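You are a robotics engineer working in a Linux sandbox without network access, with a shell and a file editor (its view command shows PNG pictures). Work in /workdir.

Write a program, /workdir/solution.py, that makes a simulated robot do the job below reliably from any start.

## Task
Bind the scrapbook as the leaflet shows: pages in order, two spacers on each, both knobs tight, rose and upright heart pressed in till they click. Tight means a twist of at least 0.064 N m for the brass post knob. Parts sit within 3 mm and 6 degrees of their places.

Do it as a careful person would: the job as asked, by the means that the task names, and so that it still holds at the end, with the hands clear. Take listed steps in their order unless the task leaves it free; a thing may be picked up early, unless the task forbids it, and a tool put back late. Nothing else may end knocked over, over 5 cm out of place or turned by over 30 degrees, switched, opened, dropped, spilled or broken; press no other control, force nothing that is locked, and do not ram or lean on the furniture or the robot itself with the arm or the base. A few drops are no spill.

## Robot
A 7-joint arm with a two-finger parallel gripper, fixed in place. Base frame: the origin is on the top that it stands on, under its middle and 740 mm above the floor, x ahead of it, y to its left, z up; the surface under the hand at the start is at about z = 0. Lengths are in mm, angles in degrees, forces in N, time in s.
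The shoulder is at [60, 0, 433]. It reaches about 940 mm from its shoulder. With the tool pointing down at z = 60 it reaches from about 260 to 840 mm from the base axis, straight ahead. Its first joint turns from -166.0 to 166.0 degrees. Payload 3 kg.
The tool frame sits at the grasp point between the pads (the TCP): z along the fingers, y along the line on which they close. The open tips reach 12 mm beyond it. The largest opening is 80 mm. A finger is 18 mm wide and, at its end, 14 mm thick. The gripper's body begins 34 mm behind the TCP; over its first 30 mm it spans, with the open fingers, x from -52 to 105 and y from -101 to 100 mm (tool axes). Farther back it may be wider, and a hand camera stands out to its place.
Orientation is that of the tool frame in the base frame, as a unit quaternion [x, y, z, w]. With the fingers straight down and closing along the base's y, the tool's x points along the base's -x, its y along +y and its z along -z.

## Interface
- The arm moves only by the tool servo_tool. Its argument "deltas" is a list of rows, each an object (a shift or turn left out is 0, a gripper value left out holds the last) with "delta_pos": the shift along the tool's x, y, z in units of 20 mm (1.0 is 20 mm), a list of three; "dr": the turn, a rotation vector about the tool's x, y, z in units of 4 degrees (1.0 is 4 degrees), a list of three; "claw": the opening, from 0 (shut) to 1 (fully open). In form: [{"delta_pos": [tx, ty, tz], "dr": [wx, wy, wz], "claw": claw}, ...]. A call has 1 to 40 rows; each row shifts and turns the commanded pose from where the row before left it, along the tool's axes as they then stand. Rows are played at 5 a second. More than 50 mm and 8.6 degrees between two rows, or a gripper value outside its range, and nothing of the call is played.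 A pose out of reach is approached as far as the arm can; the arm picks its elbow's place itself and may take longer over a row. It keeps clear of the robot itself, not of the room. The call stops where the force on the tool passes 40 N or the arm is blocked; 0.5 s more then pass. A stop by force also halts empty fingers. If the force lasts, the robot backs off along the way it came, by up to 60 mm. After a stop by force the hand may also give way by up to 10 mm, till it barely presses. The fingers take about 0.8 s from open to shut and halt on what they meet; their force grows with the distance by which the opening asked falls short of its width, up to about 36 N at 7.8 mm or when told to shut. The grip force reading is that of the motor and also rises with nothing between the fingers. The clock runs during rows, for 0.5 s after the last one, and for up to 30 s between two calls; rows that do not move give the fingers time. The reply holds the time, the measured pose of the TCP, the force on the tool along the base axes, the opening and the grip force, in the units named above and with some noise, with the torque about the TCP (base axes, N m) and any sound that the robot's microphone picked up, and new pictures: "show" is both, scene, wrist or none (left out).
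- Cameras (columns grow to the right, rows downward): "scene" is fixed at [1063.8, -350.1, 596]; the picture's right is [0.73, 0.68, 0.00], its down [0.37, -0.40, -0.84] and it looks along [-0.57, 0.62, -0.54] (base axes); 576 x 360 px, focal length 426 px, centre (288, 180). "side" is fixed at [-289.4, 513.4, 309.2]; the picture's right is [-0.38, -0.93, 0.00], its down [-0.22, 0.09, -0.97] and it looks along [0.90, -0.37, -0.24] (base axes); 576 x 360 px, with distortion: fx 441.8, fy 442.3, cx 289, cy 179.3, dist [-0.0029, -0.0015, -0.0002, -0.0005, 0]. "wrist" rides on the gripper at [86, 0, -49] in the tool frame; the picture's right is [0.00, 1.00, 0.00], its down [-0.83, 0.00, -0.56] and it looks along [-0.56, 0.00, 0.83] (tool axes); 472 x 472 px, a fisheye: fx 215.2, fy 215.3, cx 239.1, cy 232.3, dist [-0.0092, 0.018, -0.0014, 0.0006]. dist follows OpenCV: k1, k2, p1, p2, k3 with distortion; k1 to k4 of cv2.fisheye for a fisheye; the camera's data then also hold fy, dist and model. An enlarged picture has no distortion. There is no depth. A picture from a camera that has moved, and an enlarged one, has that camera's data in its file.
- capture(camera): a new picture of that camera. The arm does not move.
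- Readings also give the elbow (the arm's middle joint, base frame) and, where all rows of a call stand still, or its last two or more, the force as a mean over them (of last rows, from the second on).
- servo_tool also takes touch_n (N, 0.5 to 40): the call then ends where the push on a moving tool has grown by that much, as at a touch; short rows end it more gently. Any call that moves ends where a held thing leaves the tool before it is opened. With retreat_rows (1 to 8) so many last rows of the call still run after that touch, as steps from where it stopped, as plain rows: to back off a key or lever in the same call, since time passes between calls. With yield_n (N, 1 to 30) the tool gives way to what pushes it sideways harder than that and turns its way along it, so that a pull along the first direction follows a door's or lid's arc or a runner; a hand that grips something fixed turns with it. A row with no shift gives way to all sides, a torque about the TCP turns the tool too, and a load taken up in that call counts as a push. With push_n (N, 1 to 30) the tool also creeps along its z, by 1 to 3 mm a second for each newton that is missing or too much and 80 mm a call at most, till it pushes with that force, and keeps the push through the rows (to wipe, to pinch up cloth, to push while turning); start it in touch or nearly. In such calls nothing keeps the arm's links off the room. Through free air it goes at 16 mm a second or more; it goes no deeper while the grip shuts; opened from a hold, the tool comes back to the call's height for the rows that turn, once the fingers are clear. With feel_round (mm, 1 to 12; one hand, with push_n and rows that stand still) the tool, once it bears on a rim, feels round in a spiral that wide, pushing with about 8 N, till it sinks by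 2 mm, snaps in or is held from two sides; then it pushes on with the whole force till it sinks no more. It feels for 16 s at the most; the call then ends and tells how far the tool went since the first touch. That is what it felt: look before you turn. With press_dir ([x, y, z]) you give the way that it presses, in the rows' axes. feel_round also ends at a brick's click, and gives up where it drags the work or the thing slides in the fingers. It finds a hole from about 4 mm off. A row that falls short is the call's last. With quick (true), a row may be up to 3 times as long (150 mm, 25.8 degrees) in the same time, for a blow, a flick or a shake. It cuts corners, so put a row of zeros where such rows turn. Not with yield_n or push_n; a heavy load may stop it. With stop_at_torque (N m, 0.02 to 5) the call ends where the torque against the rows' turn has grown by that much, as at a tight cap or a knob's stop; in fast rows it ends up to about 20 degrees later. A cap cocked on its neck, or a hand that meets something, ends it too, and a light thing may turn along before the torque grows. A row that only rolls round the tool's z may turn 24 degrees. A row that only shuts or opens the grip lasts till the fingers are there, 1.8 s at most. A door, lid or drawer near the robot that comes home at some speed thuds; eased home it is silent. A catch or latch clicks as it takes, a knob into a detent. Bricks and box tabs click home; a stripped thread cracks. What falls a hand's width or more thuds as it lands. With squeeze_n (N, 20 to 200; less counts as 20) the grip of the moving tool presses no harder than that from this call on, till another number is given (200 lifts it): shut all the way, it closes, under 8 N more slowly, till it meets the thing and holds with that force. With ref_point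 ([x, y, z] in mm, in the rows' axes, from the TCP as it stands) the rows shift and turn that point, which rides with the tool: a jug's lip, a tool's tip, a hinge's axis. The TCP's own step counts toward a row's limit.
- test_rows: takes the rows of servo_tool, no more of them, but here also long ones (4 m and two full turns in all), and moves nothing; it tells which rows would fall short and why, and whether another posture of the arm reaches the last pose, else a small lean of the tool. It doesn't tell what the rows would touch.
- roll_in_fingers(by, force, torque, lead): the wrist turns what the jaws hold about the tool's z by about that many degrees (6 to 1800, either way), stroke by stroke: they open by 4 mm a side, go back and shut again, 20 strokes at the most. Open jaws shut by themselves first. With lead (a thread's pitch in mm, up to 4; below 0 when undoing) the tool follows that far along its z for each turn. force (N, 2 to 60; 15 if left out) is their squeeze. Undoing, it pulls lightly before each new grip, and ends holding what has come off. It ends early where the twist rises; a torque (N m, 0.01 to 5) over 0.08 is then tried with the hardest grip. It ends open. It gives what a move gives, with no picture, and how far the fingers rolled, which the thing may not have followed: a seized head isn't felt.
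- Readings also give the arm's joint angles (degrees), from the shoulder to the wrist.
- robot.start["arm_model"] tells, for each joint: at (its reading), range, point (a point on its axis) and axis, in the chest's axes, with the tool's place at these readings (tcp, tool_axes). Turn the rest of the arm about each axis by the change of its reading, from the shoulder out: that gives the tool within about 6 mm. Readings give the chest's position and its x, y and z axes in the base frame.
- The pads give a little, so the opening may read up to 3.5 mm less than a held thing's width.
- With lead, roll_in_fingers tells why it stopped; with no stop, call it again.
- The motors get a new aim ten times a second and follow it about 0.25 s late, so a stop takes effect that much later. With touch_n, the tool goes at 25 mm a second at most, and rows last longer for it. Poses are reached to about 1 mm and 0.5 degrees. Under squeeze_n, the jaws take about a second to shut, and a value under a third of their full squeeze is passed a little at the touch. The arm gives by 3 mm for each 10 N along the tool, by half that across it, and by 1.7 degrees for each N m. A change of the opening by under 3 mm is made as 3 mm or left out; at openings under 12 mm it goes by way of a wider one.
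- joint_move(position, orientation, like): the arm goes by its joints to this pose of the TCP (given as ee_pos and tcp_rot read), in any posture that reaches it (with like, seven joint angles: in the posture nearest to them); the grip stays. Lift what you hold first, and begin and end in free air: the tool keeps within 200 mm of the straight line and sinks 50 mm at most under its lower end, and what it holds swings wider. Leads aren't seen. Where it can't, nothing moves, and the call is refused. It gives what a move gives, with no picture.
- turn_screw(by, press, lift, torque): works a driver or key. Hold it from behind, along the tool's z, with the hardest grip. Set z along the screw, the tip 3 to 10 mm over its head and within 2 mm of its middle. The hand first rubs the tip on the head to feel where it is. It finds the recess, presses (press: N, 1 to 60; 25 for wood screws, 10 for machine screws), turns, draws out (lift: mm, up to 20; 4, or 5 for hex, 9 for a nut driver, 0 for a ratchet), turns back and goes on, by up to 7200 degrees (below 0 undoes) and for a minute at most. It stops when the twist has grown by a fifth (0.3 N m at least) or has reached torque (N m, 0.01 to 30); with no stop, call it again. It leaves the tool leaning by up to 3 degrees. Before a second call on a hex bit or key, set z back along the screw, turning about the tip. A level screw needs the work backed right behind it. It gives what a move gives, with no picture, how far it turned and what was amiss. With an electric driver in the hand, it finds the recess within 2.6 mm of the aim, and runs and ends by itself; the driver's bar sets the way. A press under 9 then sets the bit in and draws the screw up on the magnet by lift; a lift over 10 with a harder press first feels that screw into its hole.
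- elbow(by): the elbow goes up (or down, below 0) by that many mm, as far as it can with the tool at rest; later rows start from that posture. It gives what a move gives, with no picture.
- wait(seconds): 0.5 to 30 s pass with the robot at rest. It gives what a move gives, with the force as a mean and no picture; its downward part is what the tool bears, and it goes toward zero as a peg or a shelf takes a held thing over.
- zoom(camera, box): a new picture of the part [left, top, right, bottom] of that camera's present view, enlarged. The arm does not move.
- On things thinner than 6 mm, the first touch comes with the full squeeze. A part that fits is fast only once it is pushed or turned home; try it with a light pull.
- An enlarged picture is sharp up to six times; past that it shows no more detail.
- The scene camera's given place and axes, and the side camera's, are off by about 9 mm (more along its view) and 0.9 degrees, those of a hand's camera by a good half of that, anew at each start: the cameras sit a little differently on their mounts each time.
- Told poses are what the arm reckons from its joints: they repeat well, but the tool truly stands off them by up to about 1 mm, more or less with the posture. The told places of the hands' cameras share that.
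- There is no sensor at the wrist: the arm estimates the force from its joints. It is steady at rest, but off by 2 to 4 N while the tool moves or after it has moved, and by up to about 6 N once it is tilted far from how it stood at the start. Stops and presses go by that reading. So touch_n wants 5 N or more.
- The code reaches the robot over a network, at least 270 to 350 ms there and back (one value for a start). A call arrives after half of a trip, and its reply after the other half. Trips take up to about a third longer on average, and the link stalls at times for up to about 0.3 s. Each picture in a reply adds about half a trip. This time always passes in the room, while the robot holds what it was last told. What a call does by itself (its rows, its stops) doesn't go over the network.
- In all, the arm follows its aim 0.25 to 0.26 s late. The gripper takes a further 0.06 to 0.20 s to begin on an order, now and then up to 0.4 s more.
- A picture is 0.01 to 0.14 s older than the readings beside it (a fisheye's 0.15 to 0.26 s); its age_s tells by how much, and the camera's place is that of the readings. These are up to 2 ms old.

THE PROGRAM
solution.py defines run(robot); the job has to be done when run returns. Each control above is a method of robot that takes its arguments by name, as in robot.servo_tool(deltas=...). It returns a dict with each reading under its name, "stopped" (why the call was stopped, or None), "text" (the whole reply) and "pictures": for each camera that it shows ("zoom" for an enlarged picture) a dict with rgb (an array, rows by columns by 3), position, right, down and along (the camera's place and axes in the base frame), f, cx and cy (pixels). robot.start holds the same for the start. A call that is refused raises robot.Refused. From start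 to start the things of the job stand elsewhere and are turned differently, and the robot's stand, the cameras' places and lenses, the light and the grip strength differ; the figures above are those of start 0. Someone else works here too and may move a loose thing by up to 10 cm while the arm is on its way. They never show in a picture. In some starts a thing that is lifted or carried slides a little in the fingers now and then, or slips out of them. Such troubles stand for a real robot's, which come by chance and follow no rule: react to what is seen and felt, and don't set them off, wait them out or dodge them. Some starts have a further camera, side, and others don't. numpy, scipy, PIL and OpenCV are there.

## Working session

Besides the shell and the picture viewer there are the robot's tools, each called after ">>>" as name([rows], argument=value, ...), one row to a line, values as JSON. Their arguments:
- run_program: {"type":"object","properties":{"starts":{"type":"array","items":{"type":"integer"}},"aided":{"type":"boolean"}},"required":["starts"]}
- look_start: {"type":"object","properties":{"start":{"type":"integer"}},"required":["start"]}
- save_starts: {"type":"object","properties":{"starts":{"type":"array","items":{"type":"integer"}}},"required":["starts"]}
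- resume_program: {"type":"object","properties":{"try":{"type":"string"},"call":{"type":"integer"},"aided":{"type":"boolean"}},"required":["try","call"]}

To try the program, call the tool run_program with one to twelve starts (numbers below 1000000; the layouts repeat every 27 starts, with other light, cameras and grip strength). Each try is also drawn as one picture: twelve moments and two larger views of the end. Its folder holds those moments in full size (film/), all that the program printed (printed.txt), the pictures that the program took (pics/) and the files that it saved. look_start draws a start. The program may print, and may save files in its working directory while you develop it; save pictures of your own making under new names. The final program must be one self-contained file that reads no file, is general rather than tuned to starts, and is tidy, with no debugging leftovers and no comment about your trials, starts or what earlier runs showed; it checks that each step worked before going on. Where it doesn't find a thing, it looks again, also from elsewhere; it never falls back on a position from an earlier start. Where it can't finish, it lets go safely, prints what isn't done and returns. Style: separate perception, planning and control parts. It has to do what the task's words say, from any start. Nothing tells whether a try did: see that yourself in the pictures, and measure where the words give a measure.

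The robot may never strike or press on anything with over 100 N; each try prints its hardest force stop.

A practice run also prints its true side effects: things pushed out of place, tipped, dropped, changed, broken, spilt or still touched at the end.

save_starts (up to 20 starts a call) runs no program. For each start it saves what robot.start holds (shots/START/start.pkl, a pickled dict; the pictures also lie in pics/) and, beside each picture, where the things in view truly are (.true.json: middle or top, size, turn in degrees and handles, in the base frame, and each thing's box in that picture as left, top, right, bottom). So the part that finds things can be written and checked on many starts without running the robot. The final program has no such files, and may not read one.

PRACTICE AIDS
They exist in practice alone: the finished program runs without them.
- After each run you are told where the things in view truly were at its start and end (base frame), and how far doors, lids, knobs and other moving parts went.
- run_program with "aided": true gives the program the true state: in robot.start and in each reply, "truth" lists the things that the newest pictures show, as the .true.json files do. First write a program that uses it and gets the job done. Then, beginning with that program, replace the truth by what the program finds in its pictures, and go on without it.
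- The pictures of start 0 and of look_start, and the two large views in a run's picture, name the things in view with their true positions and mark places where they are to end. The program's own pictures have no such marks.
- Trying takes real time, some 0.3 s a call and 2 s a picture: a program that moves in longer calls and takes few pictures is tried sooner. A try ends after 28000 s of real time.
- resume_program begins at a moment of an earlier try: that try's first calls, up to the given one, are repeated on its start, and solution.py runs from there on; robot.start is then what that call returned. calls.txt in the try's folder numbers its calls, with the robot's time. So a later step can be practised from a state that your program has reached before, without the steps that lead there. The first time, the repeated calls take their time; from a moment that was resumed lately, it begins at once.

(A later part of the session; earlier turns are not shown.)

```bash
cd /workdir; cat src/d_fit.py
```

```text
FAINT_EDGE = 0.07


def find_edges(shape, place, view, reach):
    """Searches the picture across each of the shape's edges, up to reach mm to either side.

    Gives the edge points, the direction searched, how far off the edge was found, and how
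    distinct it is (0 to 1).
    """
    rows = turned(shape.edges_seen_from(apply(np.linalg.inv(place), view.eye)), place)
    rows = rows[view.sees(rows[:, :3])]
    if not len(rows):
        return np.zeros((0, 8))
    points, cues = rows[:, :3], rows[:, 9:]
    across = unit(np.cross(rows[:, 3:6], view.eye - points))
    pixel = view.pixel_size(place[:3, 3])
    spacing = max(0.6 * pixel, reach / 9)
    count = max(3, int(round(reach / spacing)))
    offsets = np.arange(-count - 3, count + 4) * spacing
    blur = 0.75 * 2 ** max(0, int(round(np.log2(spacing / pixel))))
    profile = view.tones_at(points[:, None] + offsets[:, None] * across[:, None], blur)
    drop = profile[:, :-4] - profile[:, 4:]
    strength = np.where(cues.any(1)[:, None], np.maximum(np.sum(drop * cues[:, None], -1), 0),
                        np.linalg.norm(drop * [1.0, 1.5, 1.5], axis=-1))
    before, here, after = strength[:, :-2], strength[:, 1:-1], strength[:, 2:]
    offsets = offsets[3:-3]
    distinct = here ** 2 / (here ** 2 + FAINT_EDGE ** 2) * ((here >= before) & (here > after))
    best = np.argmax(distinct * here ** 0.3 * np.exp(-(offsets / offsets[-1]) ** 2), axis=1)
    before, here, after, distinct = (a[np.arange(len(best)), best]
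                                     for a in (before, here, after, distinct))
    between = np.clip((after - before) / (2 * (2 * here - before - after) + 1e-9), -0.5, 0.5)
    return np.c_[points, across, offsets[best] + between * spacing, distinct]


def find_petal_tips(shape, place, view, reach):
    """Like find_edges, for the rose: compares how far out its petals reach in every direction."""
    tips = apply(place, shape.bodies[0])
    middle = tips.mean(0)
    axes = turn_between(UP, unit(view.eye - middle))

    def flat(rays):
        local = rays @ axes
        return local[:, :2] / -local[:, 2:] * np.linalg.norm(view.eye - middle)

    ways = ring(1, 0, 48)
    expected = flat(tips - view.eye) @ ways[:, :2].T
    seen = flat(view.rays(view.red_outline)) @ ways[:, :2].T
    seen = seen[(seen - expected.max(0)).max(1) < 3 + 2 * reach]
    offsets = seen.max(0, initial=-99) - expected.max(0)
    outermost = tips[expected.argmax(0)]
    found = np.c_[outermost, ways @ axes.T, offsets, np.abs(offsets) < 2 * reach]
    return found[view.sees(outermost)]


def moved(place, twist):
    """A pose after a small shift (mm) and a turn (rad) about its own origin."""
    return pose(cv2.Rodrigues(twist[3:])[0] @ place[:3, :3], place[:3, 3] + twist[:3])


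def twist_between(a, b):
    return np.r_[b[:3, 3] - a[:3, 3], cv2.Rodrigues(b[:3, :3] @ a[:3, :3].T)[0][:, 0]]


def slopes(found, about):
    """How the edge offsets change with a twist about a point."""
    return np.c_[found[:, 3:6], np.cross(found[:, :3] - about, found[:, 3:6])]


def solve(slope, offsets, weights, scale, stiffness, pull):
    """Robust least squares, with springs that pull the unknowns towards given values."""
    step = np.zeros(slope.shape[1])
    for _ in range(4):
        weight = weights / (1 + ((offsets - slope @ step) / scale) ** 2) / (0.3 + scale) ** 2
        step = np.linalg.solve(slope.T @ (slope * weight[:, None]) + stiffness,
                               slope.T @ (weight * offsets) + stiffness @ pull)
    return step


def springs(shift, turn, axes=np.eye(3)):
    """Stiffness for a pose known to within so many mm and degrees along the given axes."""
    stiffness = np.zeros((6, 6))
    stiffness[:3, :3] = axes @ np.diag(np.ones(3) / np.square(shift)) @ axes.T
    stiffness[3:, 3:] = axes @ np.diag(np.ones(3) / np.radians(turn) ** 2) @ axes.T
    return stiffness


LOOSE = springs(6, 20)


def evidence(shape, place, view, reach):
    return (find_petal_tips if shape is ROSE_SHAPE else find_edges)(shape, place, view, reach)


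def support(shape, place, views, slack=0.0):
    """How many of the shape's edge points the pictures bear out, and how many are in view."""
    hits, count = 0.0, 0
    for view in views:
        near = max(slack, shape.slack, 1.3 * view.pixel_size(place[:3, 3]))
        found = evidence(shape, place, view, 2 * near)
        hits, count = hits + np.sum(found[:, 7] * np.exp(-(found[:, 6] / near) ** 2)), count + len(found)
    return float(hits), count


def agreement(shape, place, views, slack=0.0):
    """The share of the shape's edges that the pictures bear out."""
    hits, count = support(shape, place, views, slack)
    return hits / max(count, 20)


def fit(shape, place, views, reaches, stiffness=LOOSE, anchor=None):
    """Moves a pose till the shape lies on what the views show; springs tie it to the anchor."""
    for reach in reaches if views else ():
        found = np.vstack([evidence(shape, place, view, reach) for view in views])
        pull = np.zeros(6) if anchor is None else twist_between(place, anchor)
        place = moved(place, solve(slopes(found, place[:3, 3]), found[:, 6], found[:, 7],
                                   reach / 3, stiffness, pull))
    return place


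def calibrate(mount, shape, place, views, reaches):
    """Finds the camera's error on its mount together with the pose of a thing that lies level."""
    level = level_pose(place[:3, 3], yaw(place))
    stiffness = np.zeros((12, 12))
    stiffness[:6, :6], stiffness[6:, 6:] = springs((30, 30, 0.1), (0.03, 0.03, 10)), springs(8, 1)
    for reach in reaches:
        rows, slope = [], []
        for view in views:
            found = find_edges(shape, place, view, reach)
            by_camera = -slopes(found, view.eye) @ np.kron(np.eye(2), view.camera[:3, :3])
            rows.append(found)
            slope.append(np.c_[slopes(found, place[:3, 3]), by_camera])
        found = np.vstack(rows)
        pull = np.r_[twist_between(place, level), twist_between(mount.error, np.eye(4))]
        step = solve(np.vstack(slope), found[:, 6], found[:, 7], reach / 3, stiffness, pull)
        place = moved(place, step[:6])
        mount.error = mount.error @ moved(np.eye(4), step[6:])
    return place
```

```bash
cd /workdir; cat src/e_find.py
```

```text
def match_patches(plan, patches, count, barred=None, core=None, hue_weight=3.0):
    """The level poses at which coloured patches fit a plan best, best first, with their scores.

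    The core, if any, is a part of the drawing that has to fit by itself as well.
    """
    middle = patches[0][0].mean(0)
    half = int(np.linalg.norm(patches[0][0] - middle, axis=1).max() / plan.step) + 1
    emphasis = np.float32([1, hue_weight, hue_weight])
    picture = cv2.copyMakeBorder(plan.tones * emphasis, *[half] * 4, cv2.BORDER_REPLICATE)
    picture -= picture.mean((0, 1))
    picture += np.random.default_rng(0).normal(0, 0.03, picture.shape).astype(np.float32)

    def draw(polygons, turn):
        drawing = np.zeros((2 * half + 1, 2 * half + 1, 3), np.float32)
        for corners, value in polygons:
            cells = ((corners - middle) @ spin(UP, turn).T)[:, :2] / plan.step + half
            cv2.fillConvexPoly(drawing, np.int32(8 * cells), np.float64(value).tolist(), shift=3)
        return drawing

    zones = [[corners for corners, _ in patches]] + ([] if core is None else [[core]])
    found = []
    for turn in range(0, 360, 12):
        drawing = draw([(corners, tones(colour) * emphasis) for corners, colour in patches], turn)
        masks = [draw([(corners, (1, 1, 1)) for corners in zone], turn) for zone in zones]
        scores = np.mean([np.nan_to_num(cv2.matchTemplate(picture, drawing, cv2.TM_CCOEFF_NORMED,
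                                                          mask=mask)) for mask in masks], axis=0)
        scores[~plan.seen if barred is None else barred | ~plan.seen] = -1
        row, column = np.unravel_index(np.argmax(scores), scores.shape)
        centred = level_pose(plan.point(column, row), yaw(plan.frame) + turn)
        found.append((float(scores[row, column]), centred @ pose(at=-middle)))
    return sorted(found, key=lambda match: -match[0])[:count]


def best_fit(shape, starts, views, reaches, stiffness=LOOSE, tied=False):
    """The best of the fits from several starting poses, and its agreement with the views."""
    places = [fit(shape, start, views, reaches, stiffness, start if tied else None) for start in starts]
    return max(((place, agreement(shape, place, views)) for place in places), key=lambda one: one[1])


def find_book(view):
    """The book's rough pose in a wide view from high up, or None."""
    outward = level_pose((*SHOULDER[:2], MAT_TOP + 4), bearing(view.eye - SHOULDER))
    plan = Plan([view], outward, (50, 850), (-700, 700), 5)
    score, place = match_patches(plan, BOOK_PATCHES, 1, core=AROUND_JIG)[0]
    return raised(place, -4) if score > 0.4 else None


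def sharpen_book(book, view):
    """The book's pose in a nearer view, given a rough one, and its agreement with the view."""
    plan = Plan([view], raised(book, 6), (-130, 230), (-160, 160), 2.5)
    matches = match_patches(plan, [(AROUND_JIG, BROWN), *BOOK_PATCHES[2:]], 4)
    return best_fit(BOOK_SHAPE, [raised(place, -6) for _, place in matches], [view],
                    (7, 6, 5, 4, 3, 2, 2), springs((20, 20, 15), (1, 1, 15)), tied=True)


def find_leaflet(book, views, last_seen):
    """The leaflet stands behind the mat; this finds just where."""
    starts = [book @ level_pose((48 + x, y, -MAT_TOP), turn)
              for x in (-16, 0, 16) for y in range(194, 270, 8) for turn in (-5, 0, 5)]
    place, score = best_fit(LEAFLET_SHAPE, [last_seen, *starts], views, (10, 6, 4, 2),
                            springs((20, 20, 0.1), (0.1, 0.1, 3)), tied=True)
    return place if score > 0.5 else last_seen


def nearest_views(views, point, count):
    seeing = [view for view in views if view.sees(point[None])[0]]
    return sorted(seeing, key=lambda view: view.pixel_size(point))[:count]


def sheet_by_colour(place, views):
    """Which sheet lies at a pose, told by the colour of its face beside that of its spine.

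    Shade makes a colour warmer, and bright light makes it paler.
    """
    def hue(tone):
        return tone[1:] + tone[0] * np.array([0.22, 0.15])

    def strip(x0, x1):
        points = apply(place, lattice(x0, x1, -40, 40, PAGE_THICK, 4))
        seen = [view.tones_at(points[None])[0][view.sees(points)] for view in views]
        return np.median(np.vstack([np.zeros((1, 3)), *seen]), axis=0)

    shift = hue((strip(20, 31) + strip(90, 104)) / 2 - strip(-8, 12))
    return min(SHEETS, key=lambda kind: np.linalg.norm(
        shift - 0.6 * hue(tones(kind.patches[0][1]) - tones(BEIGE))))


def find_sheet(kind, plan, views, barred, last_seen):
    """The pose of a page or of the cover, first by its colours and then by its edges, or None."""
    best, best_score = None, 0.4
    if kind is FRONT_COVER:  # it has no colour of its own, but is lighter than all that it lies on
        framed = [(rectangle(*JIG, 0), BROWN), *kind.patches]
        matches = match_patches(plan, framed, 5, barred, hue_weight=0.5)
    else:
        matches = match_patches(plan, kind.patches, 5, barred)
    guesses = [[raised(start, -4), raised(start, -12)] for likeness, start in matches if likeness > 0.4]
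    for starts in guesses + [[place] for place in last_seen]:
        near = nearest_views(views, apply(starts[0], kind.middle), 2)
        place, score = best_fit(kind.shape, starts, near, (8, 6, 5, 4, 3, 2, 2), springs(8, 3))
        if score > best_score and sheet_by_colour(place, near) is kind:
            best, best_score = place, score
    return best


@functools.cache
def swatches(kind):
    """Points on and round a sheet, about its middle, and the pattern of the tones there."""
    points, colours = [], []
    for x, y in itertools.product((-24, 2, 26, 48, 60, 72, 96, 124), (-58, -38, -18, 0, 18, 38, 58)):
        under = [colour for corners, colour in kind.patches
                 if cv2.pointPolygonTest(np.float32(corners[:, :2]), (x, y), False) > 0]
        on_block = BLOCK[0] < x < BLOCK[1] and BLOCK[2] < y < BLOCK[3]
        points.append((x - kind.middle[0], y, BLOCK_THICK * (on_block - 0.5)))
        colours.append(under[-1] if under else BROWN)
    pattern = tones(colours) - tones(colours).mean(0)
    return np.array(points), pattern


def sheet_likeness(kind, axes, middles, views):
    """How well a sheet's colours fit the views, for one way of lying and many places of its middle."""
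    points, pattern = swatches(kind)
    emphasis = np.float32([1, 0.5, 0.5] if kind is FRONT_COVER else [1, 3, 3])
    pattern = unit((pattern * emphasis).ravel())
    total, weights = np.zeros(len(middles)), 0.3
    for view in views:
        weight = np.maximum(unit(view.eye - middles) @ axes[:, 2] - 0.2, 0)
        if weight.any():
            seen = view.tones_at(middles[:, None] + points @ axes.T, 1.5) * emphasis
            seen = (seen - seen.mean(1, keepdims=True)).reshape(len(middles), -1)
            total += weight * (seen @ pattern) / np.sqrt(np.sum(seen ** 2, axis=1) + 0.5)
            weights += weight
    return total / weights


def best_lie(kind, options, views):
    """For each option of axes and places of the middle, the likeness and the pose that fit best."""
    found = []
    for axes, middles in options:
        scores = sheet_likeness(kind, axes, middles, views)
        found.append((scores.max(), pose(axes, middles[scores.argmax()] - axes @ kind.middle)))
    return sorted(found, key=lambda one: -one[0])


def facing_views(kind, place, views):
    return [view for view in views if angle(view.eye - apply(place, kind.middle), place[:3, 2]) < 66]


def find_fallen_sheet(kind, point, views):
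    """The pose of a sheet that lies or leans anyhow near a point, or None."""
    tips = [np.eye(3)] + [spin(axis, lean) for lean, count in ((22, 6), (44, 10), (64, 12))
                          for axis in ring(1, 0, count)]
    lies = [tip @ spin(UP, turn) for tip in tips for turn in range(0, 360, 20)]
    spots = point * [1, 1, 0] + np.vstack([lattice(-112, 112, -112, 112, z, 16)
                                           for z in range(14, 100, 17)])
    options = [(axes, spots[spots[:, 2] > -((kind.points - kind.middle) @ axes[2]).min() - 9])
               for axes in lies]
    nudges = np.array(list(itertools.product((-6, 0, 6), repeat=3)))
    places = []
    for _, place in best_lie(kind, options, views)[:12]:
        for size in (1, 1, 0.5):
            axes, middle = place[:3, :3], apply(place, kind.middle)
            options = [(spin(nudge, size) @ axes, middle + size * nudges) for nudge in nudges]
            place = best_lie(kind, options, views)[0][1]
        near = facing_views(kind, place, views)
        places.append(fit(kind.shape, place, near, (8, 6, 4, 3, *FINE), springs(10, 10)))
    places.sort(key=lambda place: -support(kind.shape, place, facing_views(kind, place, views))[0])
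    return next((place for place in places if is_sheet(kind, place, views)), None)


def is_sheet(kind, place, views):
    """Whether the views that face it show this very sheet at a pose."""
    views = facing_views(kind, place, views)
    scores = sorted(agreement(kind.shape, place, [view]) for view in views)
    return bool(views) and np.mean(scores[-2:]) > 0.6 and sheet_by_colour(place, views) is kind


Cue = namedtuple('Cue', 'blend radius threshold height')
CUES = {'red': Cue((0, 0, 1), 15, 0.3, 18), 'yellow': Cue((0, 1, 0), 9, 0.15, 10),
        'light': Cue((1, 1 / 3, 2 / 3), 8, 0.15, 6)}


def spot_small_parts(plan, eye, solids, stands, faintest=1.0):
    """Cue, place and strength of each small blob that stands out from the mat or the table."""
    spots = []
    hidden = plan.shadow(solids, eye, 2.5) | ~plan.seen
    behind_stands = plan.shadow(stands, eye, 1.5)
    for cue, (blend, radius, threshold, _) in CUES.items():
        tone = plan.tones @ np.float32(blend)
        free = np.float32(~hidden & ~behind_stands if cue == 'light' else ~hidden)
        total, share = (cv2.GaussianBlur(layer, (0, 0), 14 / plan.step) for layer in (tone * free, free))
        tone = np.where(free, tone, total / (share + 1e-6)).astype(np.float32)
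        tone = cv2.GaussianBlur(tone, (0, 0), 1 / plan.step)
        tone = cv2.morphologyEx(tone, cv2.MORPH_CLOSE, disc(6 / plan.step))  # fills holes and dark seams
        rise = cv2.morphologyEx(tone, cv2.MORPH_TOPHAT, disc(1.7 * radius / plan.step)) * free
        kernel = np.float32(disc(radius / plan.step))
        strength = cv2.filter2D(np.minimum(rise, 3 * threshold), -1, kernel / kernel.sum())
        strength = cv2.GaussianBlur(strength, (0, 0), 2 / plan.step) / threshold
        peaks = strength == cv2.dilate(strength, disc(1.2 * radius / plan.step))
        for row, column in np.argwhere(peaks & (strength > faintest)):
            point = plan.point(column, row)
            inner, outer = (np.percentile(tone[plan.around(point, share * radius)], 70)
                            for share in (0.7, 1.7))
            new = all(np.linalg.norm(point - other) > CUES[name].radius + 3 for name, other, _ in spots)
            if new and inner - outer > 0.4 * threshold:
                spots.append((cue, point, float(strength[row, column])))
    return spots


def spot_by_parallax(views, frame, extent, solids):
    """Places on a printed, flat face where the views differ, so that something stands up from it."""
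    x0, x1, y0, y1 = extent
    plans = [Plan([view], frame, (x0 + 1, x1 - 1), (y0 + 1, y1 - 1), 0.7) for view in views]
    frees = [plan.seen & ~plan.shadow(solids, view.eye, 2) for plan, view in zip(plans, views)]
    total, pairs = 0, 0
    for a, b in itertools.combinations(range(len(views)), 2):
        free = np.float32(frees[a] & frees[b])
        change = (plans[a].tones - plans[b].tones) * free[..., None]
        share = cv2.GaussianBlur(free, (0, 0), 12)[..., None] + 1e-6
        sheen = cv2.GaussianBlur(change, (0, 0), 12) / share
        total += cv2.morphologyEx(np.linalg.norm(change - sheen, axis=2) * free, cv2.MORPH_OPEN, disc(1))
        pairs += free
    strength = cv2.GaussianBlur(np.minimum(total / np.maximum(pairs, 1), 0.4), (0, 0), 7)
    peaks = np.argwhere((strength > 0.17) & (strength == cv2.dilate(strength, disc(12))))
    peaks = sorted(peaks, key=lambda peak: -strength[tuple(peak)])
    return [plans[0].point(column, row) for row, column in peaks[:4]]


def resting_poses(kind, leans, eye, point, floors):
    """Ways in which a small part could lie on one of the floors, behind a spot seen from the eye."""
    for lean, towards in leans:
        tipped = spin(spin(UP, towards) @ Y, lean)
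        for turn, floor in itertools.product(range(0, 360, 30), floors):
            axes = spin(UP, turn) @ tipped
            middle = at_height(point, eye, floor - ((kind.points - kind.middle) @ axes[2]).min())
            if kind in (SPACER, KNOB) and lean % 180 == 0:  # turning changes nothing: try beside it
                middle = middle + turn / 60 * spin(UP, 4.6 * turn)[:, 0]
            yield pose(axes, middle - axes @ kind.middle)


FINE = (2, 1.5, 1, 1, 0.6, 0.6)
AT_REST = springs((10, 10, 0.1), (0.1, 0.1, 40))


def recognise(kinds, views, point, floors):
    """Which of the kinds lies at a spot of the first view, and how.

    Resting by itself is likelier than leaning, and nothing sinks into the floor.
    """
    results = []
    for kind, resting in itertools.product(kinds, (True, False)):
        leans, stiffness = (kind.rests, AT_REST) if resting else (kind.rests + kind.leans, LOOSE)
        places = [fit(kind.shape, start, views, (4, 3, 2), stiffness)
                  for start in resting_poses(kind, leans, views[0].eye, point, floors)]
        places.sort(key=lambda place: -agreement(kind.shape, place, views, 1.0))
        for place in places[:6]:
            place = fit(kind.shape, place, views, FINE, stiffness)
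            sunk = max(0, min(floors) - 1 - apply(place, kind.points)[:, 2].min())
            results.append((agreement(kind.shape, place, views) + (resting - sunk) / 10, kind, place))
    return max(results, key=lambda result: result[0])[1:]


def recognise_near(kinds, views, point, floors, thorough):
    """The part that lies at a spot, or None; a thorough search also starts beside the spot."""
    for start in [point, *(point + ring(5, 0, 5) if thorough else ())]:
        kind, place = recognise(kinds, views, start, floors)
        if is_there(kind, place, views):
            return Thing(kind, place)
    return None


def measure_hold(kind, expected, view):
    """The hand's pose in the frame of the part that it holds, and how well the view agrees.

    One view tells little about depth, so a part is taken to have kept its place across the
    fingers unless the view clearly says otherwise.
    """
    def merit(place):
        hits, count = support(kind.shape, place, [view])
        return hits - 0.3 * count

    place, axes = view.hand @ np.linalg.inv(expected), view.hand[:3, :3]
    kept, free = springs((0.3, 1, 2), (4, 6, 4), axes), springs((3, 1, 3), (4, 8, 4), axes)
    best = fit(kind.shape, place, [view], (2.5, *FINE), free if kind.sheet else kept, place)
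    slips = [np.zeros(6)]
    if agreement(kind.shape, best, [view]) < 0.68:
        slips += [np.r_[axes @ (x, 0, z), axes[:, 1] * np.radians(swing)]
                  for x in (-4, 0, 4) for z in (-3, 0, 3, 6) for swing in (-24, -12, -4, 4, 12, 24)]
    about = pose(at=kind.middle)
    starts = [moved(place @ about, slip) @ np.linalg.inv(about) for slip in slips]
    other = max((fit(kind.shape, start, [view], (3, *FINE), free, start) for start in starts), key=merit)
    sideways = np.linalg.norm(np.cross(other[:3, 3] - place[:3, 3], unit(view.eye - place[:3, 3])))
    telling = sideways > 0.9 or apart(other, place)[1] > 5 or len(slips) > 1
    best = other if telling and merit(other) > merit(best) + 0.15 * abs(merit(best)) + 2 else best
    return np.linalg.inv(best) @ view.hand, agreement(kind.shape, best, [view])


class Thing:
    """A part. One with a strength was only spotted from afar, and may be of a like kind."""

    def __init__(self, kind, place, strength=None):
        self.kind, self.place, self.strength = kind, place, strength
        self.rough, self.tries = strength is not None, 0

    @property
    def middle(self):
        return apply(self.place, self.kind.middle)

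    @property
    def solids(self):
        if self.rough:
            radius = self.kind.radius + 2
            return [self.middle + lathe((radius, -radius), (radius, 0.5 * radius), (4, radius))]
        return [apply(self.place, solid) for solid in self.kind.solids]


class Scene:
    """Where the book, the leaflet and the loose parts are, and what is on the book already."""

    def __init__(self, book):
        self.book, self.loose, self.built = book, [], [Thing(BACK_COVER, book)]
        self.leaflet = book @ pose(at=(48, MAT[3], -MAT_TOP))
        self.faintest = 1.0  # how much a blob has to stand out to be looked into

    def on_board(self, *solids):
        return [apply(self.book, solid) for solid in solids]

    def stands(self):
        return self.on_board(*(apply(stand, STAND_BODY) for stand in STANDS))

    def large_solids(self):
        """All that stands on the mat or the table and is no small loose part."""
        face = apply(self.leaflet, LEAFLET_FACE)
        things = self.built + [thing for thing in self.loose if thing.kind.sheet]
        return [*self.on_board(slab(JIG, 0, 6.2), *POSTS, BEYOND_BOARD),
                np.vstack([face, face * [1, 1, 0]]), ROBOT_STAND,
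                *(solid for thing in things for solid in thing.solids)]

    def solids(self):
        small = [solid for thing in self.loose if not thing.kind.sheet for solid in thing.solids]
        return [*self.on_board(slab(MAT, -MAT_TOP, 0), BEHIND_LEAFLET), *self.large_solids(),
                *self.stands(), *small]

    def floors(self, point, around):
        """The heights of what a part near a point may rest on: mat, table, or the hole of a stand."""
        x, y, _ = apply(np.linalg.inv(self.book), point)
        inside = min(x - MAT[0], MAT[1] - x, y - MAT[2], MAT[3] - y)
        near_stand = any(level_distance((x, y), stand[:2, 3]) < around for stand in STANDS)
        levels = ((0, inside >= -around), (-MAT_TOP, inside < around), (6, near_stand))
        return [self.book[2, 3] + level for level, possible in levels if possible]

    def spots(self, view, plan):
        """Rough things for the small parts that a view shows on a plan."""
        things = []
        blobs = spot_small_parts(plan, view.eye, self.large_solids(), self.stands(), self.faintest)
        for cue, point, strength in blobs:
            kind = next(kind for kind in SMALL_PARTS if kind.cue == cue)
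            middle = at_height(point, view.eye, self.floors(point, 0)[0] + CUES[cue].height)
            things.append(Thing(kind, pose(at=middle - kind.middle), strength))
        return things

    def take_stock(self, views):
        """Finds the leaflet and the loose parts in wide views."""
        self.leaflet = find_leaflet(self.book, views, self.leaflet)
        frame = raised(self.book, 4)
        plan = Plan(views, frame, *AREA, 3.5)
        earlier, self.loose = self.loose, []
        for kind in SHEETS:
            if all(thing.kind is not kind for thing in self.built):
                barred = plan.shadow(self.large_solids(), frame[:3, 3] + 1e5 * UP, 10)
                place = find_sheet(kind, plan, views, barred,
                                   [thing.place for thing in earlier if thing.kind is kind])
                self.loose += [] if place is None else [Thing(kind, place)]
        self.spot_all(views)

    def spot_all(self, views):
        """Adds the small parts that wide views show, each as the nearest view has it."""
        spotted = [(view.pixel_size(thing.middle), view, thing) for view in views
                   for thing in self.spots(view, Plan([view], raised(self.book, 4), *AREA, 1.5))]
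        for _, view, thing in sorted(spotted, key=lambda one: one[0]):
            new = all(level_distance(thing.middle, other.middle) > 13 for other in self.loose)
            trusted = nearest_views(views, thing.middle, 2 if thing.strength > 1.5 else 1)
            self.loose += [thing] if new and view in trusted else []

    def identify(self, thing, views):
        """Works out from close views just how a part lies, and any small ones right next to it."""
        if thing.kind.sheet:
            starts = [raised(thing.place, rise) for rise in (0, -5, 5)]
            starts.append(thing.place @ level_pose(thing.kind.middle * [2, 0, 0], 180))  # end for end
            place, _ = best_fit(thing.kind.shape, starts, facing_views(thing.kind, thing.place, views),
                                (6, 4, 3, *FINE))
            self.loose.remove(thing)
            if is_sheet(thing.kind, place, views):
                self.loose.append(Thing(thing.kind, place))
            return
        if not thing.rough:
            place = fit(thing.kind.shape, thing.place, views, FINE, AT_REST)
            if is_there(thing.kind, place, views):
                thing.place = place
                return
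        near = [other for other in self.loose if level_distance(other.middle, thing.middle) < 40]
        self.loose = [other for other in self.loose if other.kind.sheet or other not in near]
        plan = Plan(views[:1], pose(at=thing.middle), (-70, 70), (-70, 70), 1)
        for spot in sorted(self.spots(views[0], plan), key=lambda one: -one.strength):
            off = level_distance(spot.middle, thing.middle)
            if off < 46 and self.is_new(spot):
                kinds = [kind for kind in SMALL_PARTS if kind.cue == spot.kind.cue]
                found = recognise_near(kinds, views, spot.middle, self.floors(spot.middle, 10), off < 15)
                spot.tries = int(off < 15) + thing.tries
                if found is None and spot.strength > 1.3 or found is not None and self.is_new(found):
                    self.loose.append(found or spot)

    def forget_near(self, point):
        self.loose = [thing for thing in self.loose if np.linalg.norm(thing.middle - point) > 7]

    def is_new(self, thing):
        return all(np.linalg.norm(thing.middle - other.middle) > 10
                   for other in self.loose + self.built if not other.kind.sheet)

    def search_sheet(self, base, kind, views):
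        """Adds to the loose parts those of a kind that lie on a sheet; tells whether there are any."""
        block, count = base.kind.solids[0], len(self.loose)
        faces = [raised(base.place, level) for level in (block[:, 2].min(), block[:, 2].max())]
        standing = self.on_board(*POSTS) + [solid for thing in self.built if not thing.kind.sheet
                                            for solid in thing.solids if solid[0, 2] > base.place[2, 3]]
        if kind is SPACER:
            points = (spot_by_parallax(views, faces[0], PAGE, [*standing, apply(base.place, block)])
                      + spot_by_parallax(views, faces[1], BLOCK, standing))
        else:
            plans = [(Plan([view], faces[1], (-25, 120), (-58, 58), 1), view.eye) for view in views[:2]]
            points = [point for plan, eye in plans
                      for cue, point, _ in spot_small_parts(plan, eye, standing, []) if cue == kind.cue]
        for point in points:
            over = apply(np.linalg.inv(base.place), point) * [1, 1, 0]
            if self.is_new(Thing(kind, pose(at=point))):
                floors = [apply(face, over)[2] for face in faces]
                found = recognise_near([kind], views, point + 4 * UP, floors, True)
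                self.loose += [found] if found is not None and self.is_new(found) else []
        return len(self.loose) > count

    @property
    def top_sheet(self):
        return [thing for thing in self.built if thing.kind.sheet][-1]

    def seat(self, step):
        """Where a step's part belongs; the sockets are wherever the cover has come to lie."""
        if step.kind in CHARMS:
            return self.top_sheet.place @ pose(at=(*SOCKETS[step.name], COVER_THICK + BLOCK_THICK))
        return self.book @ step.seat

    def threaded_hole(self, place):
        """The middle of a sheet's hole through which a post runs, or None."""
        spots = [(0, y, 0) for _, y in POST_SIDES]
        for hole, post in itertools.product(apply(place, spots), apply(self.book, spots)):
            if level_distance(hole, post) < 4 and hole[2] < post[2] + POST_TOP:
                return hole
        return None

    def book_is_covered(self):
        middle = apply(self.book, (48, 0, 0))
        return any(thing.kind.sheet and thing.middle[2] > MAT_TOP + 12
                   and level_distance(thing.middle, middle) < 130 for thing in self.loose)

    def sight_stack(self, views):
        """The pose of the back cover with all that is on it, in the jig or out of it, or None."""
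        top = self.top_sheet
        marks = turned(top.kind.shape.marks, np.linalg.inv(self.book) @ top.place)
        lowest = min(marks[:, 2].max() + 2, POST_TOP - 7)
        posts = [np.maximum(post, (-99, -99, lowest)) for post in POSTS]
        whole, posts = Shape([marks], posts, GOLDEN, 1.5), Shape([], posts, GOLDEN, 1.5)
        in_jig = best_fit(whole, [self.book], views, (3, *FINE),
                          springs((3, 3, 0.2), (0.1, 0.1, 3)), tied=True)
        starts = [self.book] + [self.book @ pose(at=point) for point in ring(7, 4, 8)]
        for place, score in (in_jig, best_fit(whole, starts, views, (8, 6, 4, 3, *FINE))):
            place = fit(posts, place, views, FINE, springs((1, 1, 0.1), (0.1, 0.1, 1)), place)
            if score > 0.45 and agreement(posts, place, views) > 0.58:
                return place
        return None

    def move_book(self, place):
        for thing in self.built:
            thing.place = place @ np.linalg.inv(self.book) @ thing.place
        self.book = place

    def sight_cover(self, views, play):
        """Measures how the cover lies on the posts, given about how far it may be off."""
        cover = self.top_sheet
        stiffness = springs((play, play, 0.3), (0.2, 0.2, play))
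        place = fit(COVER_SHAPE, cover.place, views, (2.5, *FINE), stiffness, cover.place)
        if agreement(COVER_SHAPE, place, views) > 0.45:
            cover.place = level_pose(place[:3, 3], yaw(place))


def is_there(kind, place, views):
    """Whether the views bear out a part at a pose: all of them together, and each by itself."""
    scores = [agreement(kind.shape, place, [view]) for view in views]
    return np.mean(scores) > 0.45 and min(scores) > 0.3


def centred(kind, place, hand):
    """The hand's pose in a part's frame, once the fingers have drawn the part into their middle."""
    hold = np.linalg.inv(place) @ hand
    across = (kind.solids[0] - hold[:3, 3]) @ hold[:3, 1]
    return shifted(hold, hold[:3, 1] * (across.min() + across.max()) / 2)


def find_on_seat(kind, seat, views):
    """The pose of a part that should be in its seat or just over it, and how well the views agree."""
    rises = {KNOB: (0, 3, 6), HEART: (0, 2), ROSE: (0, 2)}.get(kind, (0,))
    turns = {HEART: range(-24, 25, 12), ROSE: range(0, 360, 15)}.get(kind, (0,))
    starts = [seat @ level_pose((0, 0, rise), turn) for rise in rises for turn in turns]
    play = {KNOB: 0.3, ROSE: 1.0}.get(kind, 0.6)
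    stiffness = springs(2, 3) if kind.sheet else springs((play, play, 3), (7 * play, 7 * play, 10))
    return best_fit(kind.shape, starts, views, (3, *FINE), stiffness, tied=True)


def is_home(kind, place, seat):
    """Whether a part sits in its seat, with something to spare."""
    turn = 0 if kind.round else abs(wrap(yaw(place) - yaw(seat)))
    shift, lean = (3.0, 9.0) if kind in CHARMS else (2.5, 5.0)  # a click tells more than the looks
    return apart(place, seat)[0] < shift and tilt(place) < lean and turn < 4
```

```bash
cd /workdir; sed -n 1,300p src/h_job.py
```

```text
# ======================================================================================
# The job
# ======================================================================================

MOST_TRIES = 16
KNOB_TORQUE = 0.14
PRESS_FORCES = {HEART: (12, 17, 22, 27, 32), ROSE: (10, 14, 18, 22)}


class Worker:
    """Looks about, and picks up, carries and puts down parts."""

    def __init__(self, robot):
        self.arm = Arm(robot)
        self.scene = self.room = None
        self.held = self.hold = None  # the kind of part in the fingers, and the hand's pose on it
        self.surveys = self.setbacks = 0
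        self.adrift = None  # the kind of a part that may have come to lie on the book or on a sheet
        self.lost_at = None  # about where that happened

    def update_room(self):
        self.room = Room(self.scene)

    def moving_points(self, opening=None):
        widths = (self.arm.width, self.arm.width if opening is None else opening)
        points = hand_points(4 * int(min(widths) // 4), 4 * int(max(widths) // 4 + 1))
        return points if self.held is None else np.vstack([points, carried_points(self.held, self.hold)])

    def run_along(self, poses, opening=None):
        if not self.arm.follow(poses, opening):
            raise Trouble(self.arm.reading['stopped'] or 'a move fell short')

    def travel(self, goals, opening=None):
        """Goes to the first of some poses that the arm can get to."""
        goals = list(itertools.islice(goals, 6))
        for unwound in (False, True):
            for goal in goals:
                poses = route(self.room, self.arm.aim, goal, self.moving_points(opening))
                if self.arm.reaches(poses):
                    return self.run_along(poses, opening)
            if goals and not unwound:
                self.unwind()
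        raise Trouble('a place is out of reach')

    def unwind(self):
        """Takes the arm to an easy posture, high over the table."""
        around = bearing(self.scene.book[:3, 3] - SHOULDER)
        easy = pose(hand_axes(around + 230), SHOULDER + spin(UP, around) @ (440, 0, -130))
        self.arm.lift(max(10, easy[2, 3] - self.arm.aim[2, 3]))
        arrived = self.arm.follow(swing(self.arm.aim, easy))
        if self.arm.reading['stopped']:
            raise Trouble(self.arm.reading['stopped'])
        if not arrived or self.held is None:
            self.arm.jump(easy)

    def look(self, point, radius, slant, distance, heading=None, pitch=0, unlike=None, opening=None):
        """Goes where the camera sees a point and takes a picture; an enlarged one, given a radius."""
        heading = heading_of(self.arm.aim) if heading is None else heading
        self.travel(viewpoints(self.room, point, slant, distance, heading, pitch, unlike), opening)
        return self.arm.capture() if radius is None else self.arm.zoom(point, radius)

    def find_board(self):
        """Searches the table for the book from high up, with the hand drawn in from any walls."""
        start = bearing(self.arm.aim[:3, 3] - SHOULDER)
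        for turn in (0, 45, -45, 90, 20, -20, 135, 65):
            around = np.clip(start - np.copysign(1, start) * turn, -130, 130)
            high = pose(hand_axes(around + 180, 15), SHOULDER + spin(UP, around) @ (340, 0, 17))
            try:
                self.arm.lift(max(5, 360 - self.arm.aim[2, 3]))
                if self.arm.reaches(swing(self.arm.aim, high)):
                    self.run_along(swing(self.arm.aim, high), FULL_OPENING)
                else:
                    self.arm.jump(high)
                book = find_book(self.arm.capture())
                if book is not None:
                    book, score = sharpen_book(book, self.arm.zoom(apply(book, (48, 0, 0)), 170))
                    if score > 0.45 and self.measure_book(book):
                        return
            except SETBACKS as setback:
                print(f'looking for the book: {setback}')
        raise Trouble('the book was not found')

    def measure_book(self, book):
        """Views the book from all round, to learn just where it is and how the camera is mounted."""
        self.scene, views = Scene(book), []
        self.update_room()
        around = bearing(book[:3, 3] - SHOULDER)
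        for twist, slant, pitch, distance in ((130, 20, 0, 190), (180, 8, 0, 170), (225, 30, 25, 190),
                                              (270, 34, 0, 200), (320, 15, 0, 170)):
            views.append(self.look(apply(book, (44, 0, 10)), 88, slant, distance, around + twist, pitch))
            if len(views) == 1:
                book, _ = sharpen_book(book, views[0])
                drop = MAT_TOP - book[2, 3]
                book = level_pose(book[:3, 3] + drop * UP, yaw(book))
                self.arm.mount.error = self.arm.mount.error @ pose(at=drop * views[0].camera[2, :3])
            book = calibrate(self.arm.mount, BOOK_SHAPE, book, views, (7, 5, 4, 3, 2, 1.5))
        book = calibrate(self.arm.mount, BOOK_SHAPE, book, views, (1.5, 1, 1, 0.7, 0.7))
        self.scene = Scene(level_pose(book[:3, 3], yaw(book)))
        self.update_room()
        return min(agreement(BOOK_SHAPE, book, [view]) for view in views) > 0.4

    def survey(self):
        """Looks over the whole board for the loose parts; each time from other places than the last."""
        book, near = self.scene.book, self.surveys % 2
        self.surveys += 1
        places = ([(-260, 120), (-200, -90), (40, -90), (40, 140), (330, 120), (300, -90)] if near
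                  else [(-210, 40), (40, 40), (290, 40)])
        points = [apply(book, (x, y, 0)) for x, y in places]
        here, views = self.arm.aim[:3, 3], []
        if level_distance(points[-1], here) < level_distance(points[0], here):
            points.reverse()
        for point in points:
            radius = level_distance(point, SHOULDER)
            point[:2] = (SHOULDER + (point - SHOULDER) * np.clip(radius, 360, 700) / radius)[:2]
            views.append(self.look(point, None, 22, 260 if near else 320, yaw(book) - 90, 15,
                                   opening=FULL_OPENING))
        self.scene.take_stock(views)
        self.update_room()

    def room_without(self, thing):
        self.scene.loose.remove(thing)
        room = Room(self.scene)
        self.scene.loose.append(thing)
        return room

    def look_twice(self, point, large, heading=None, pitch=0):
        """Close views of a small or a large thing, one from above and one at a slant."""
        radius, slant, distance = (80, 33, 158) if large else (52, 40, 134)
        above = self.look(point, None if large else radius + 6, 4, distance + 10, heading, max(pitch, 0),
                          opening=FULL_OPENING)
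        return [above, self.look(point, radius, slant, distance, None, pitch, above.eye)]

    def examine(self, thing, seat):
        """Looks at a part closely; gives the parts that are really there."""
        kind, point = thing.kind, thing.middle
        heading, pitch = heading_of(self.arm.aim), 0
        if not thing.rough:
            pick = next(plan_picks(self.room_without(thing), thing, seat, self.arm.aim), None)
            if pick is not None:
                heading, pitch = heading_of(pick.grasp), round(pitch_of(pick.grasp))
        heading += (0, 0, 45, -45, 100, -100)[self.setbacks % 6]  # another light may show more
        self.scene.identify(thing, self.look_twice(point, kind.sheet, heading, pitch))
        self.update_room()
        found = [other for other in self.scene.loose if level_distance(other.middle, point) < 30]
        if not found and (not thing.rough or thing.strength > 1.7):
            raise Trouble(f'a {kind.name} is not where it was')
        return sorted(found, key=lambda other: level_distance(other.middle, point))

    def find(self, kind, seat):
        """A part of a kind, known closely; one on top of others first."""
        def urgency(thing):
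            return thing.middle[2] > MAT_TOP + 5.5 and not thing.rough, thing.strength or 1.9

        for _ in range(8):
            likely = [thing for thing in self.scene.loose if thing.tries == 0 and
                      (thing.kind is kind or thing.rough and thing.kind.cue == kind.cue)]
            if not likely:
                break
            for thing in self.examine(max(likely, key=urgency), seat):
                if thing.kind is kind and not thing.rough and thing.tries == 0:
                    return thing
        self.adrift, self.scene.faintest = kind, max(0.45, self.scene.faintest - 0.4)
        raise Trouble(f'no {kind.name} was found')

    def search_piles(self, kind):
        """Looks for a small part that may have fallen on the book, or on a sheet that is still loose."""
        scene = self.scene
        for base in [scene.top_sheet] + [thing for thing in scene.loose if thing.kind.sheet]:
            views, start = [], heading_of(self.arm.aim)
            for turn in (0, 100, -100):
                last = views[-1].eye if views else None
                views.append(self.look(apply(base.place, (48, 0, 4)), 80, 33, 158, start + turn,
                                       unlike=last, opening=FULL_OPENING))
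            if base in scene.loose:
                base.place = fit(base.kind.shape, base.place, views, (6, 4, 3, *FINE))
            if scene.search_sheet(base, kind, views):
                break

    def search_round(self, kind):
        """Looks from all sides for a sheet that may lean, where it was lost and at the book."""
        points = [self.lost_at, apply(self.scene.book, (48, 0, 0))]
        for point in points[:1 + (level_distance(*points) > 70)]:
            point = np.array([*point[:2], 45])
            first = bearing(point - SHOULDER) + 10 * (self.surveys % 3)
            views = [self.look(point, 170, 28, 240, first + twist, opening=FULL_OPENING)
                     for twist in (100, 180, 260, 340)]
            place = find_fallen_sheet(kind, point, views)
            if place is not None:
                return self.scene.loose.append(Thing(kind, place))

    def fetch(self, kind, seat):
        """Takes a part in a sure hold and tells so, or else moves it to where that is easier."""
        thing = self.find(kind, seat)
        room = self.room_without(thing)
        pick = self.choose_pick(room, thing, seat)
        awkward = kind.sheet and tilt(thing.place) < 18 and (pick is None or pick.cost > 7)
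        if awkward and self.drag(room, thing):
            self.survey()
            return False
        if pick is None:
            thing.tries += 1
            raise Trouble(f'no way was found to take the {kind.name}')
        self.pick_up(room, thing, pick)
        if pick.hold.makeshift:
            self.put_down()
        return not pick.hold.makeshift

    def choose_pick(self, room, thing, seat):
        """The best way to pick a part up that the arm can go through with, or None."""
        start = self.arm.aim
        for pick in plan_picks(room, thing, seat, start):
            over, there = raised(pick.grasp, 50), raised(pick.drop, 50)
            onward = [pick.grasp, over, *swing(over, there)[::2], there, pick.drop]
            if self.arm.reaches([*swing(start, over)[::2], over, *onward]):
                return pick
        return None

    def drag(self, room, thing):
        """Draws a sheet into easier reach with the shut fingers; tells whether there was a way."""
        for hand, way in plan_drags(room, thing, self.arm.aim):
            hover = hover_over(self.room, hand, hand_points(0, 0), 40)
            if self.arm.reaches([*swing(self.arm.aim, hover), hand, shifted(hand, way)]):
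                self.travel([hover], 0)
                self.arm.lower(raised(hand, -18), 6, slow=26, pace=2)
                pressing = raised(self.arm.aim, -2.5)
                self.arm.follow([pressing, *line(pressing, shifted(pressing, way), 6, 4)])
                self.arm.lift(30)
                return True
        return False

    def pick_up(self, room, thing, pick):
        """Takes a part, after a last look from right above it."""
        kind = thing.kind
        opening = min(FULL_OPENING, pick.hold.width + 2 * FINGER_GAP)
        hover = hover_over(self.room, pick.grasp, hand_points(pick.hold.width, opening), 40)
        grasp, just_seen = pick.grasp, within(hover, self.arm.aim, 30, 10)
        self.travel([hover], opening)
        if not just_seen:
            views = [self.arm.zoom(thing.middle, 80 if kind.sheet else 35)]
            place = fit(kind.shape, thing.place, views, FINE, springs((1, 1, 0.1), 0.3), thing.place)
            if agreement(kind.shape, place, views) < 0.25:
                raise Trouble(f'the {kind.name} is not where it was')
            grasp, thing.place = place @ np.linalg.inv(thing.place) @ grasp, place
        self.close_on(kind, grasp, pick.hold.width, pick.hold.makeshift)
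        self.scene.loose.remove(thing)
        self.room, self.held, self.hold = room, kind, centred(kind, thing.place, self.arm.hand)
        if kind.sheet:
            self.ease_on_posts(thing.place)
        top = hover_over(room, self.arm.aim, self.moving_points(), 25)
        if not self.arm.lift(top[2, 3] - self.arm.aim[2, 3]):
            raise Trouble(f'the {kind.name} was not lifted')
        if not pick.hold.makeshift or self.arm.width < 5:
            self.check_hold()

    def ease_on_posts(self, place):
        """Turns a held sheet level if it hangs on a post, where it would jam and lift the book."""
        hole = self.scene.threaded_hole(place)
        if hole is not None:
            hanging, level = pose(at=hole), pose(turn_between(place[:3, 2], UP), hole)
            grip = np.linalg.inv(hanging) @ self.arm.aim
            self.run_along([step @ grip for step in line(hanging, level, 5, 2, turn=0)])

    def close_on(self, kind, grasp, width, makeshift=False):
        """Goes down over a part and shuts the fingers on it."""
        way = unit(UP - grasp[2, 1] * grasp[:3, 1]) if kind.sheet else UP  # along the gripped sides
        above = shifted(grasp, (12 if kind is not ROSE else 18) * way)
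        if not (self.arm.reach(above, 0.6) and self.arm.reach(grasp, 1.0, slow=20)):
            raise Trouble(f'the fingers met something on their way to the {kind.name}')
        self.arm.set_opening(0, squeeze_n=20 if makeshift else kind.squeeze)
        if not (5 if makeshift else width - 6) < self.arm.width < width + 3:
            self.arm.set_opening(width + 2 * FINGER_GAP)
            raise Trouble(f'the fingers did not close on the {kind.name}')

    def check_hold(self):
        """Sees how the held part sits in the fingers now."""
        if self.arm.width < 5:
            raise Trouble(f'the {self.held.name} has slipped out')
        middle = apply(self.arm.hand @ np.linalg.inv(self.hold), self.held.middle)
        view = self.arm.zoom(middle, 70 if self.held.sheet else self.held.radius + 14)
        hold, score = measure_hold(self.held, self.hold, view)
        if score < 0.45:
            raise Trouble(f'the {self.held.name} is not seen well in the fingers')
        change, self.hold = apart(hold, self.hold), hold
        return change

    def let_go(self):
        """Opens the fingers a little and draws them up."""
        self.arm.set_opening(min(FULL_OPENING, self.arm.width + 2 * FINGER_GAP + 2))
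        self.held = None
        self.arm.lift(25)

    def choose_rest(self):
        """Poses over and on a free spot for the held part that the arm can get to, or None."""
        rests = rest_stances(self.room, self.held, self.hold, self.arm.aim)
        for _, rest in itertools.islice(varied(rests, lambda one: [one.hand]), 20):
            hover = hover_over(self.room, rest, self.moving_points(), 20)
            if self.arm.reaches([*swing(self.arm.aim, hover), rest]):
                return hover, rest
```

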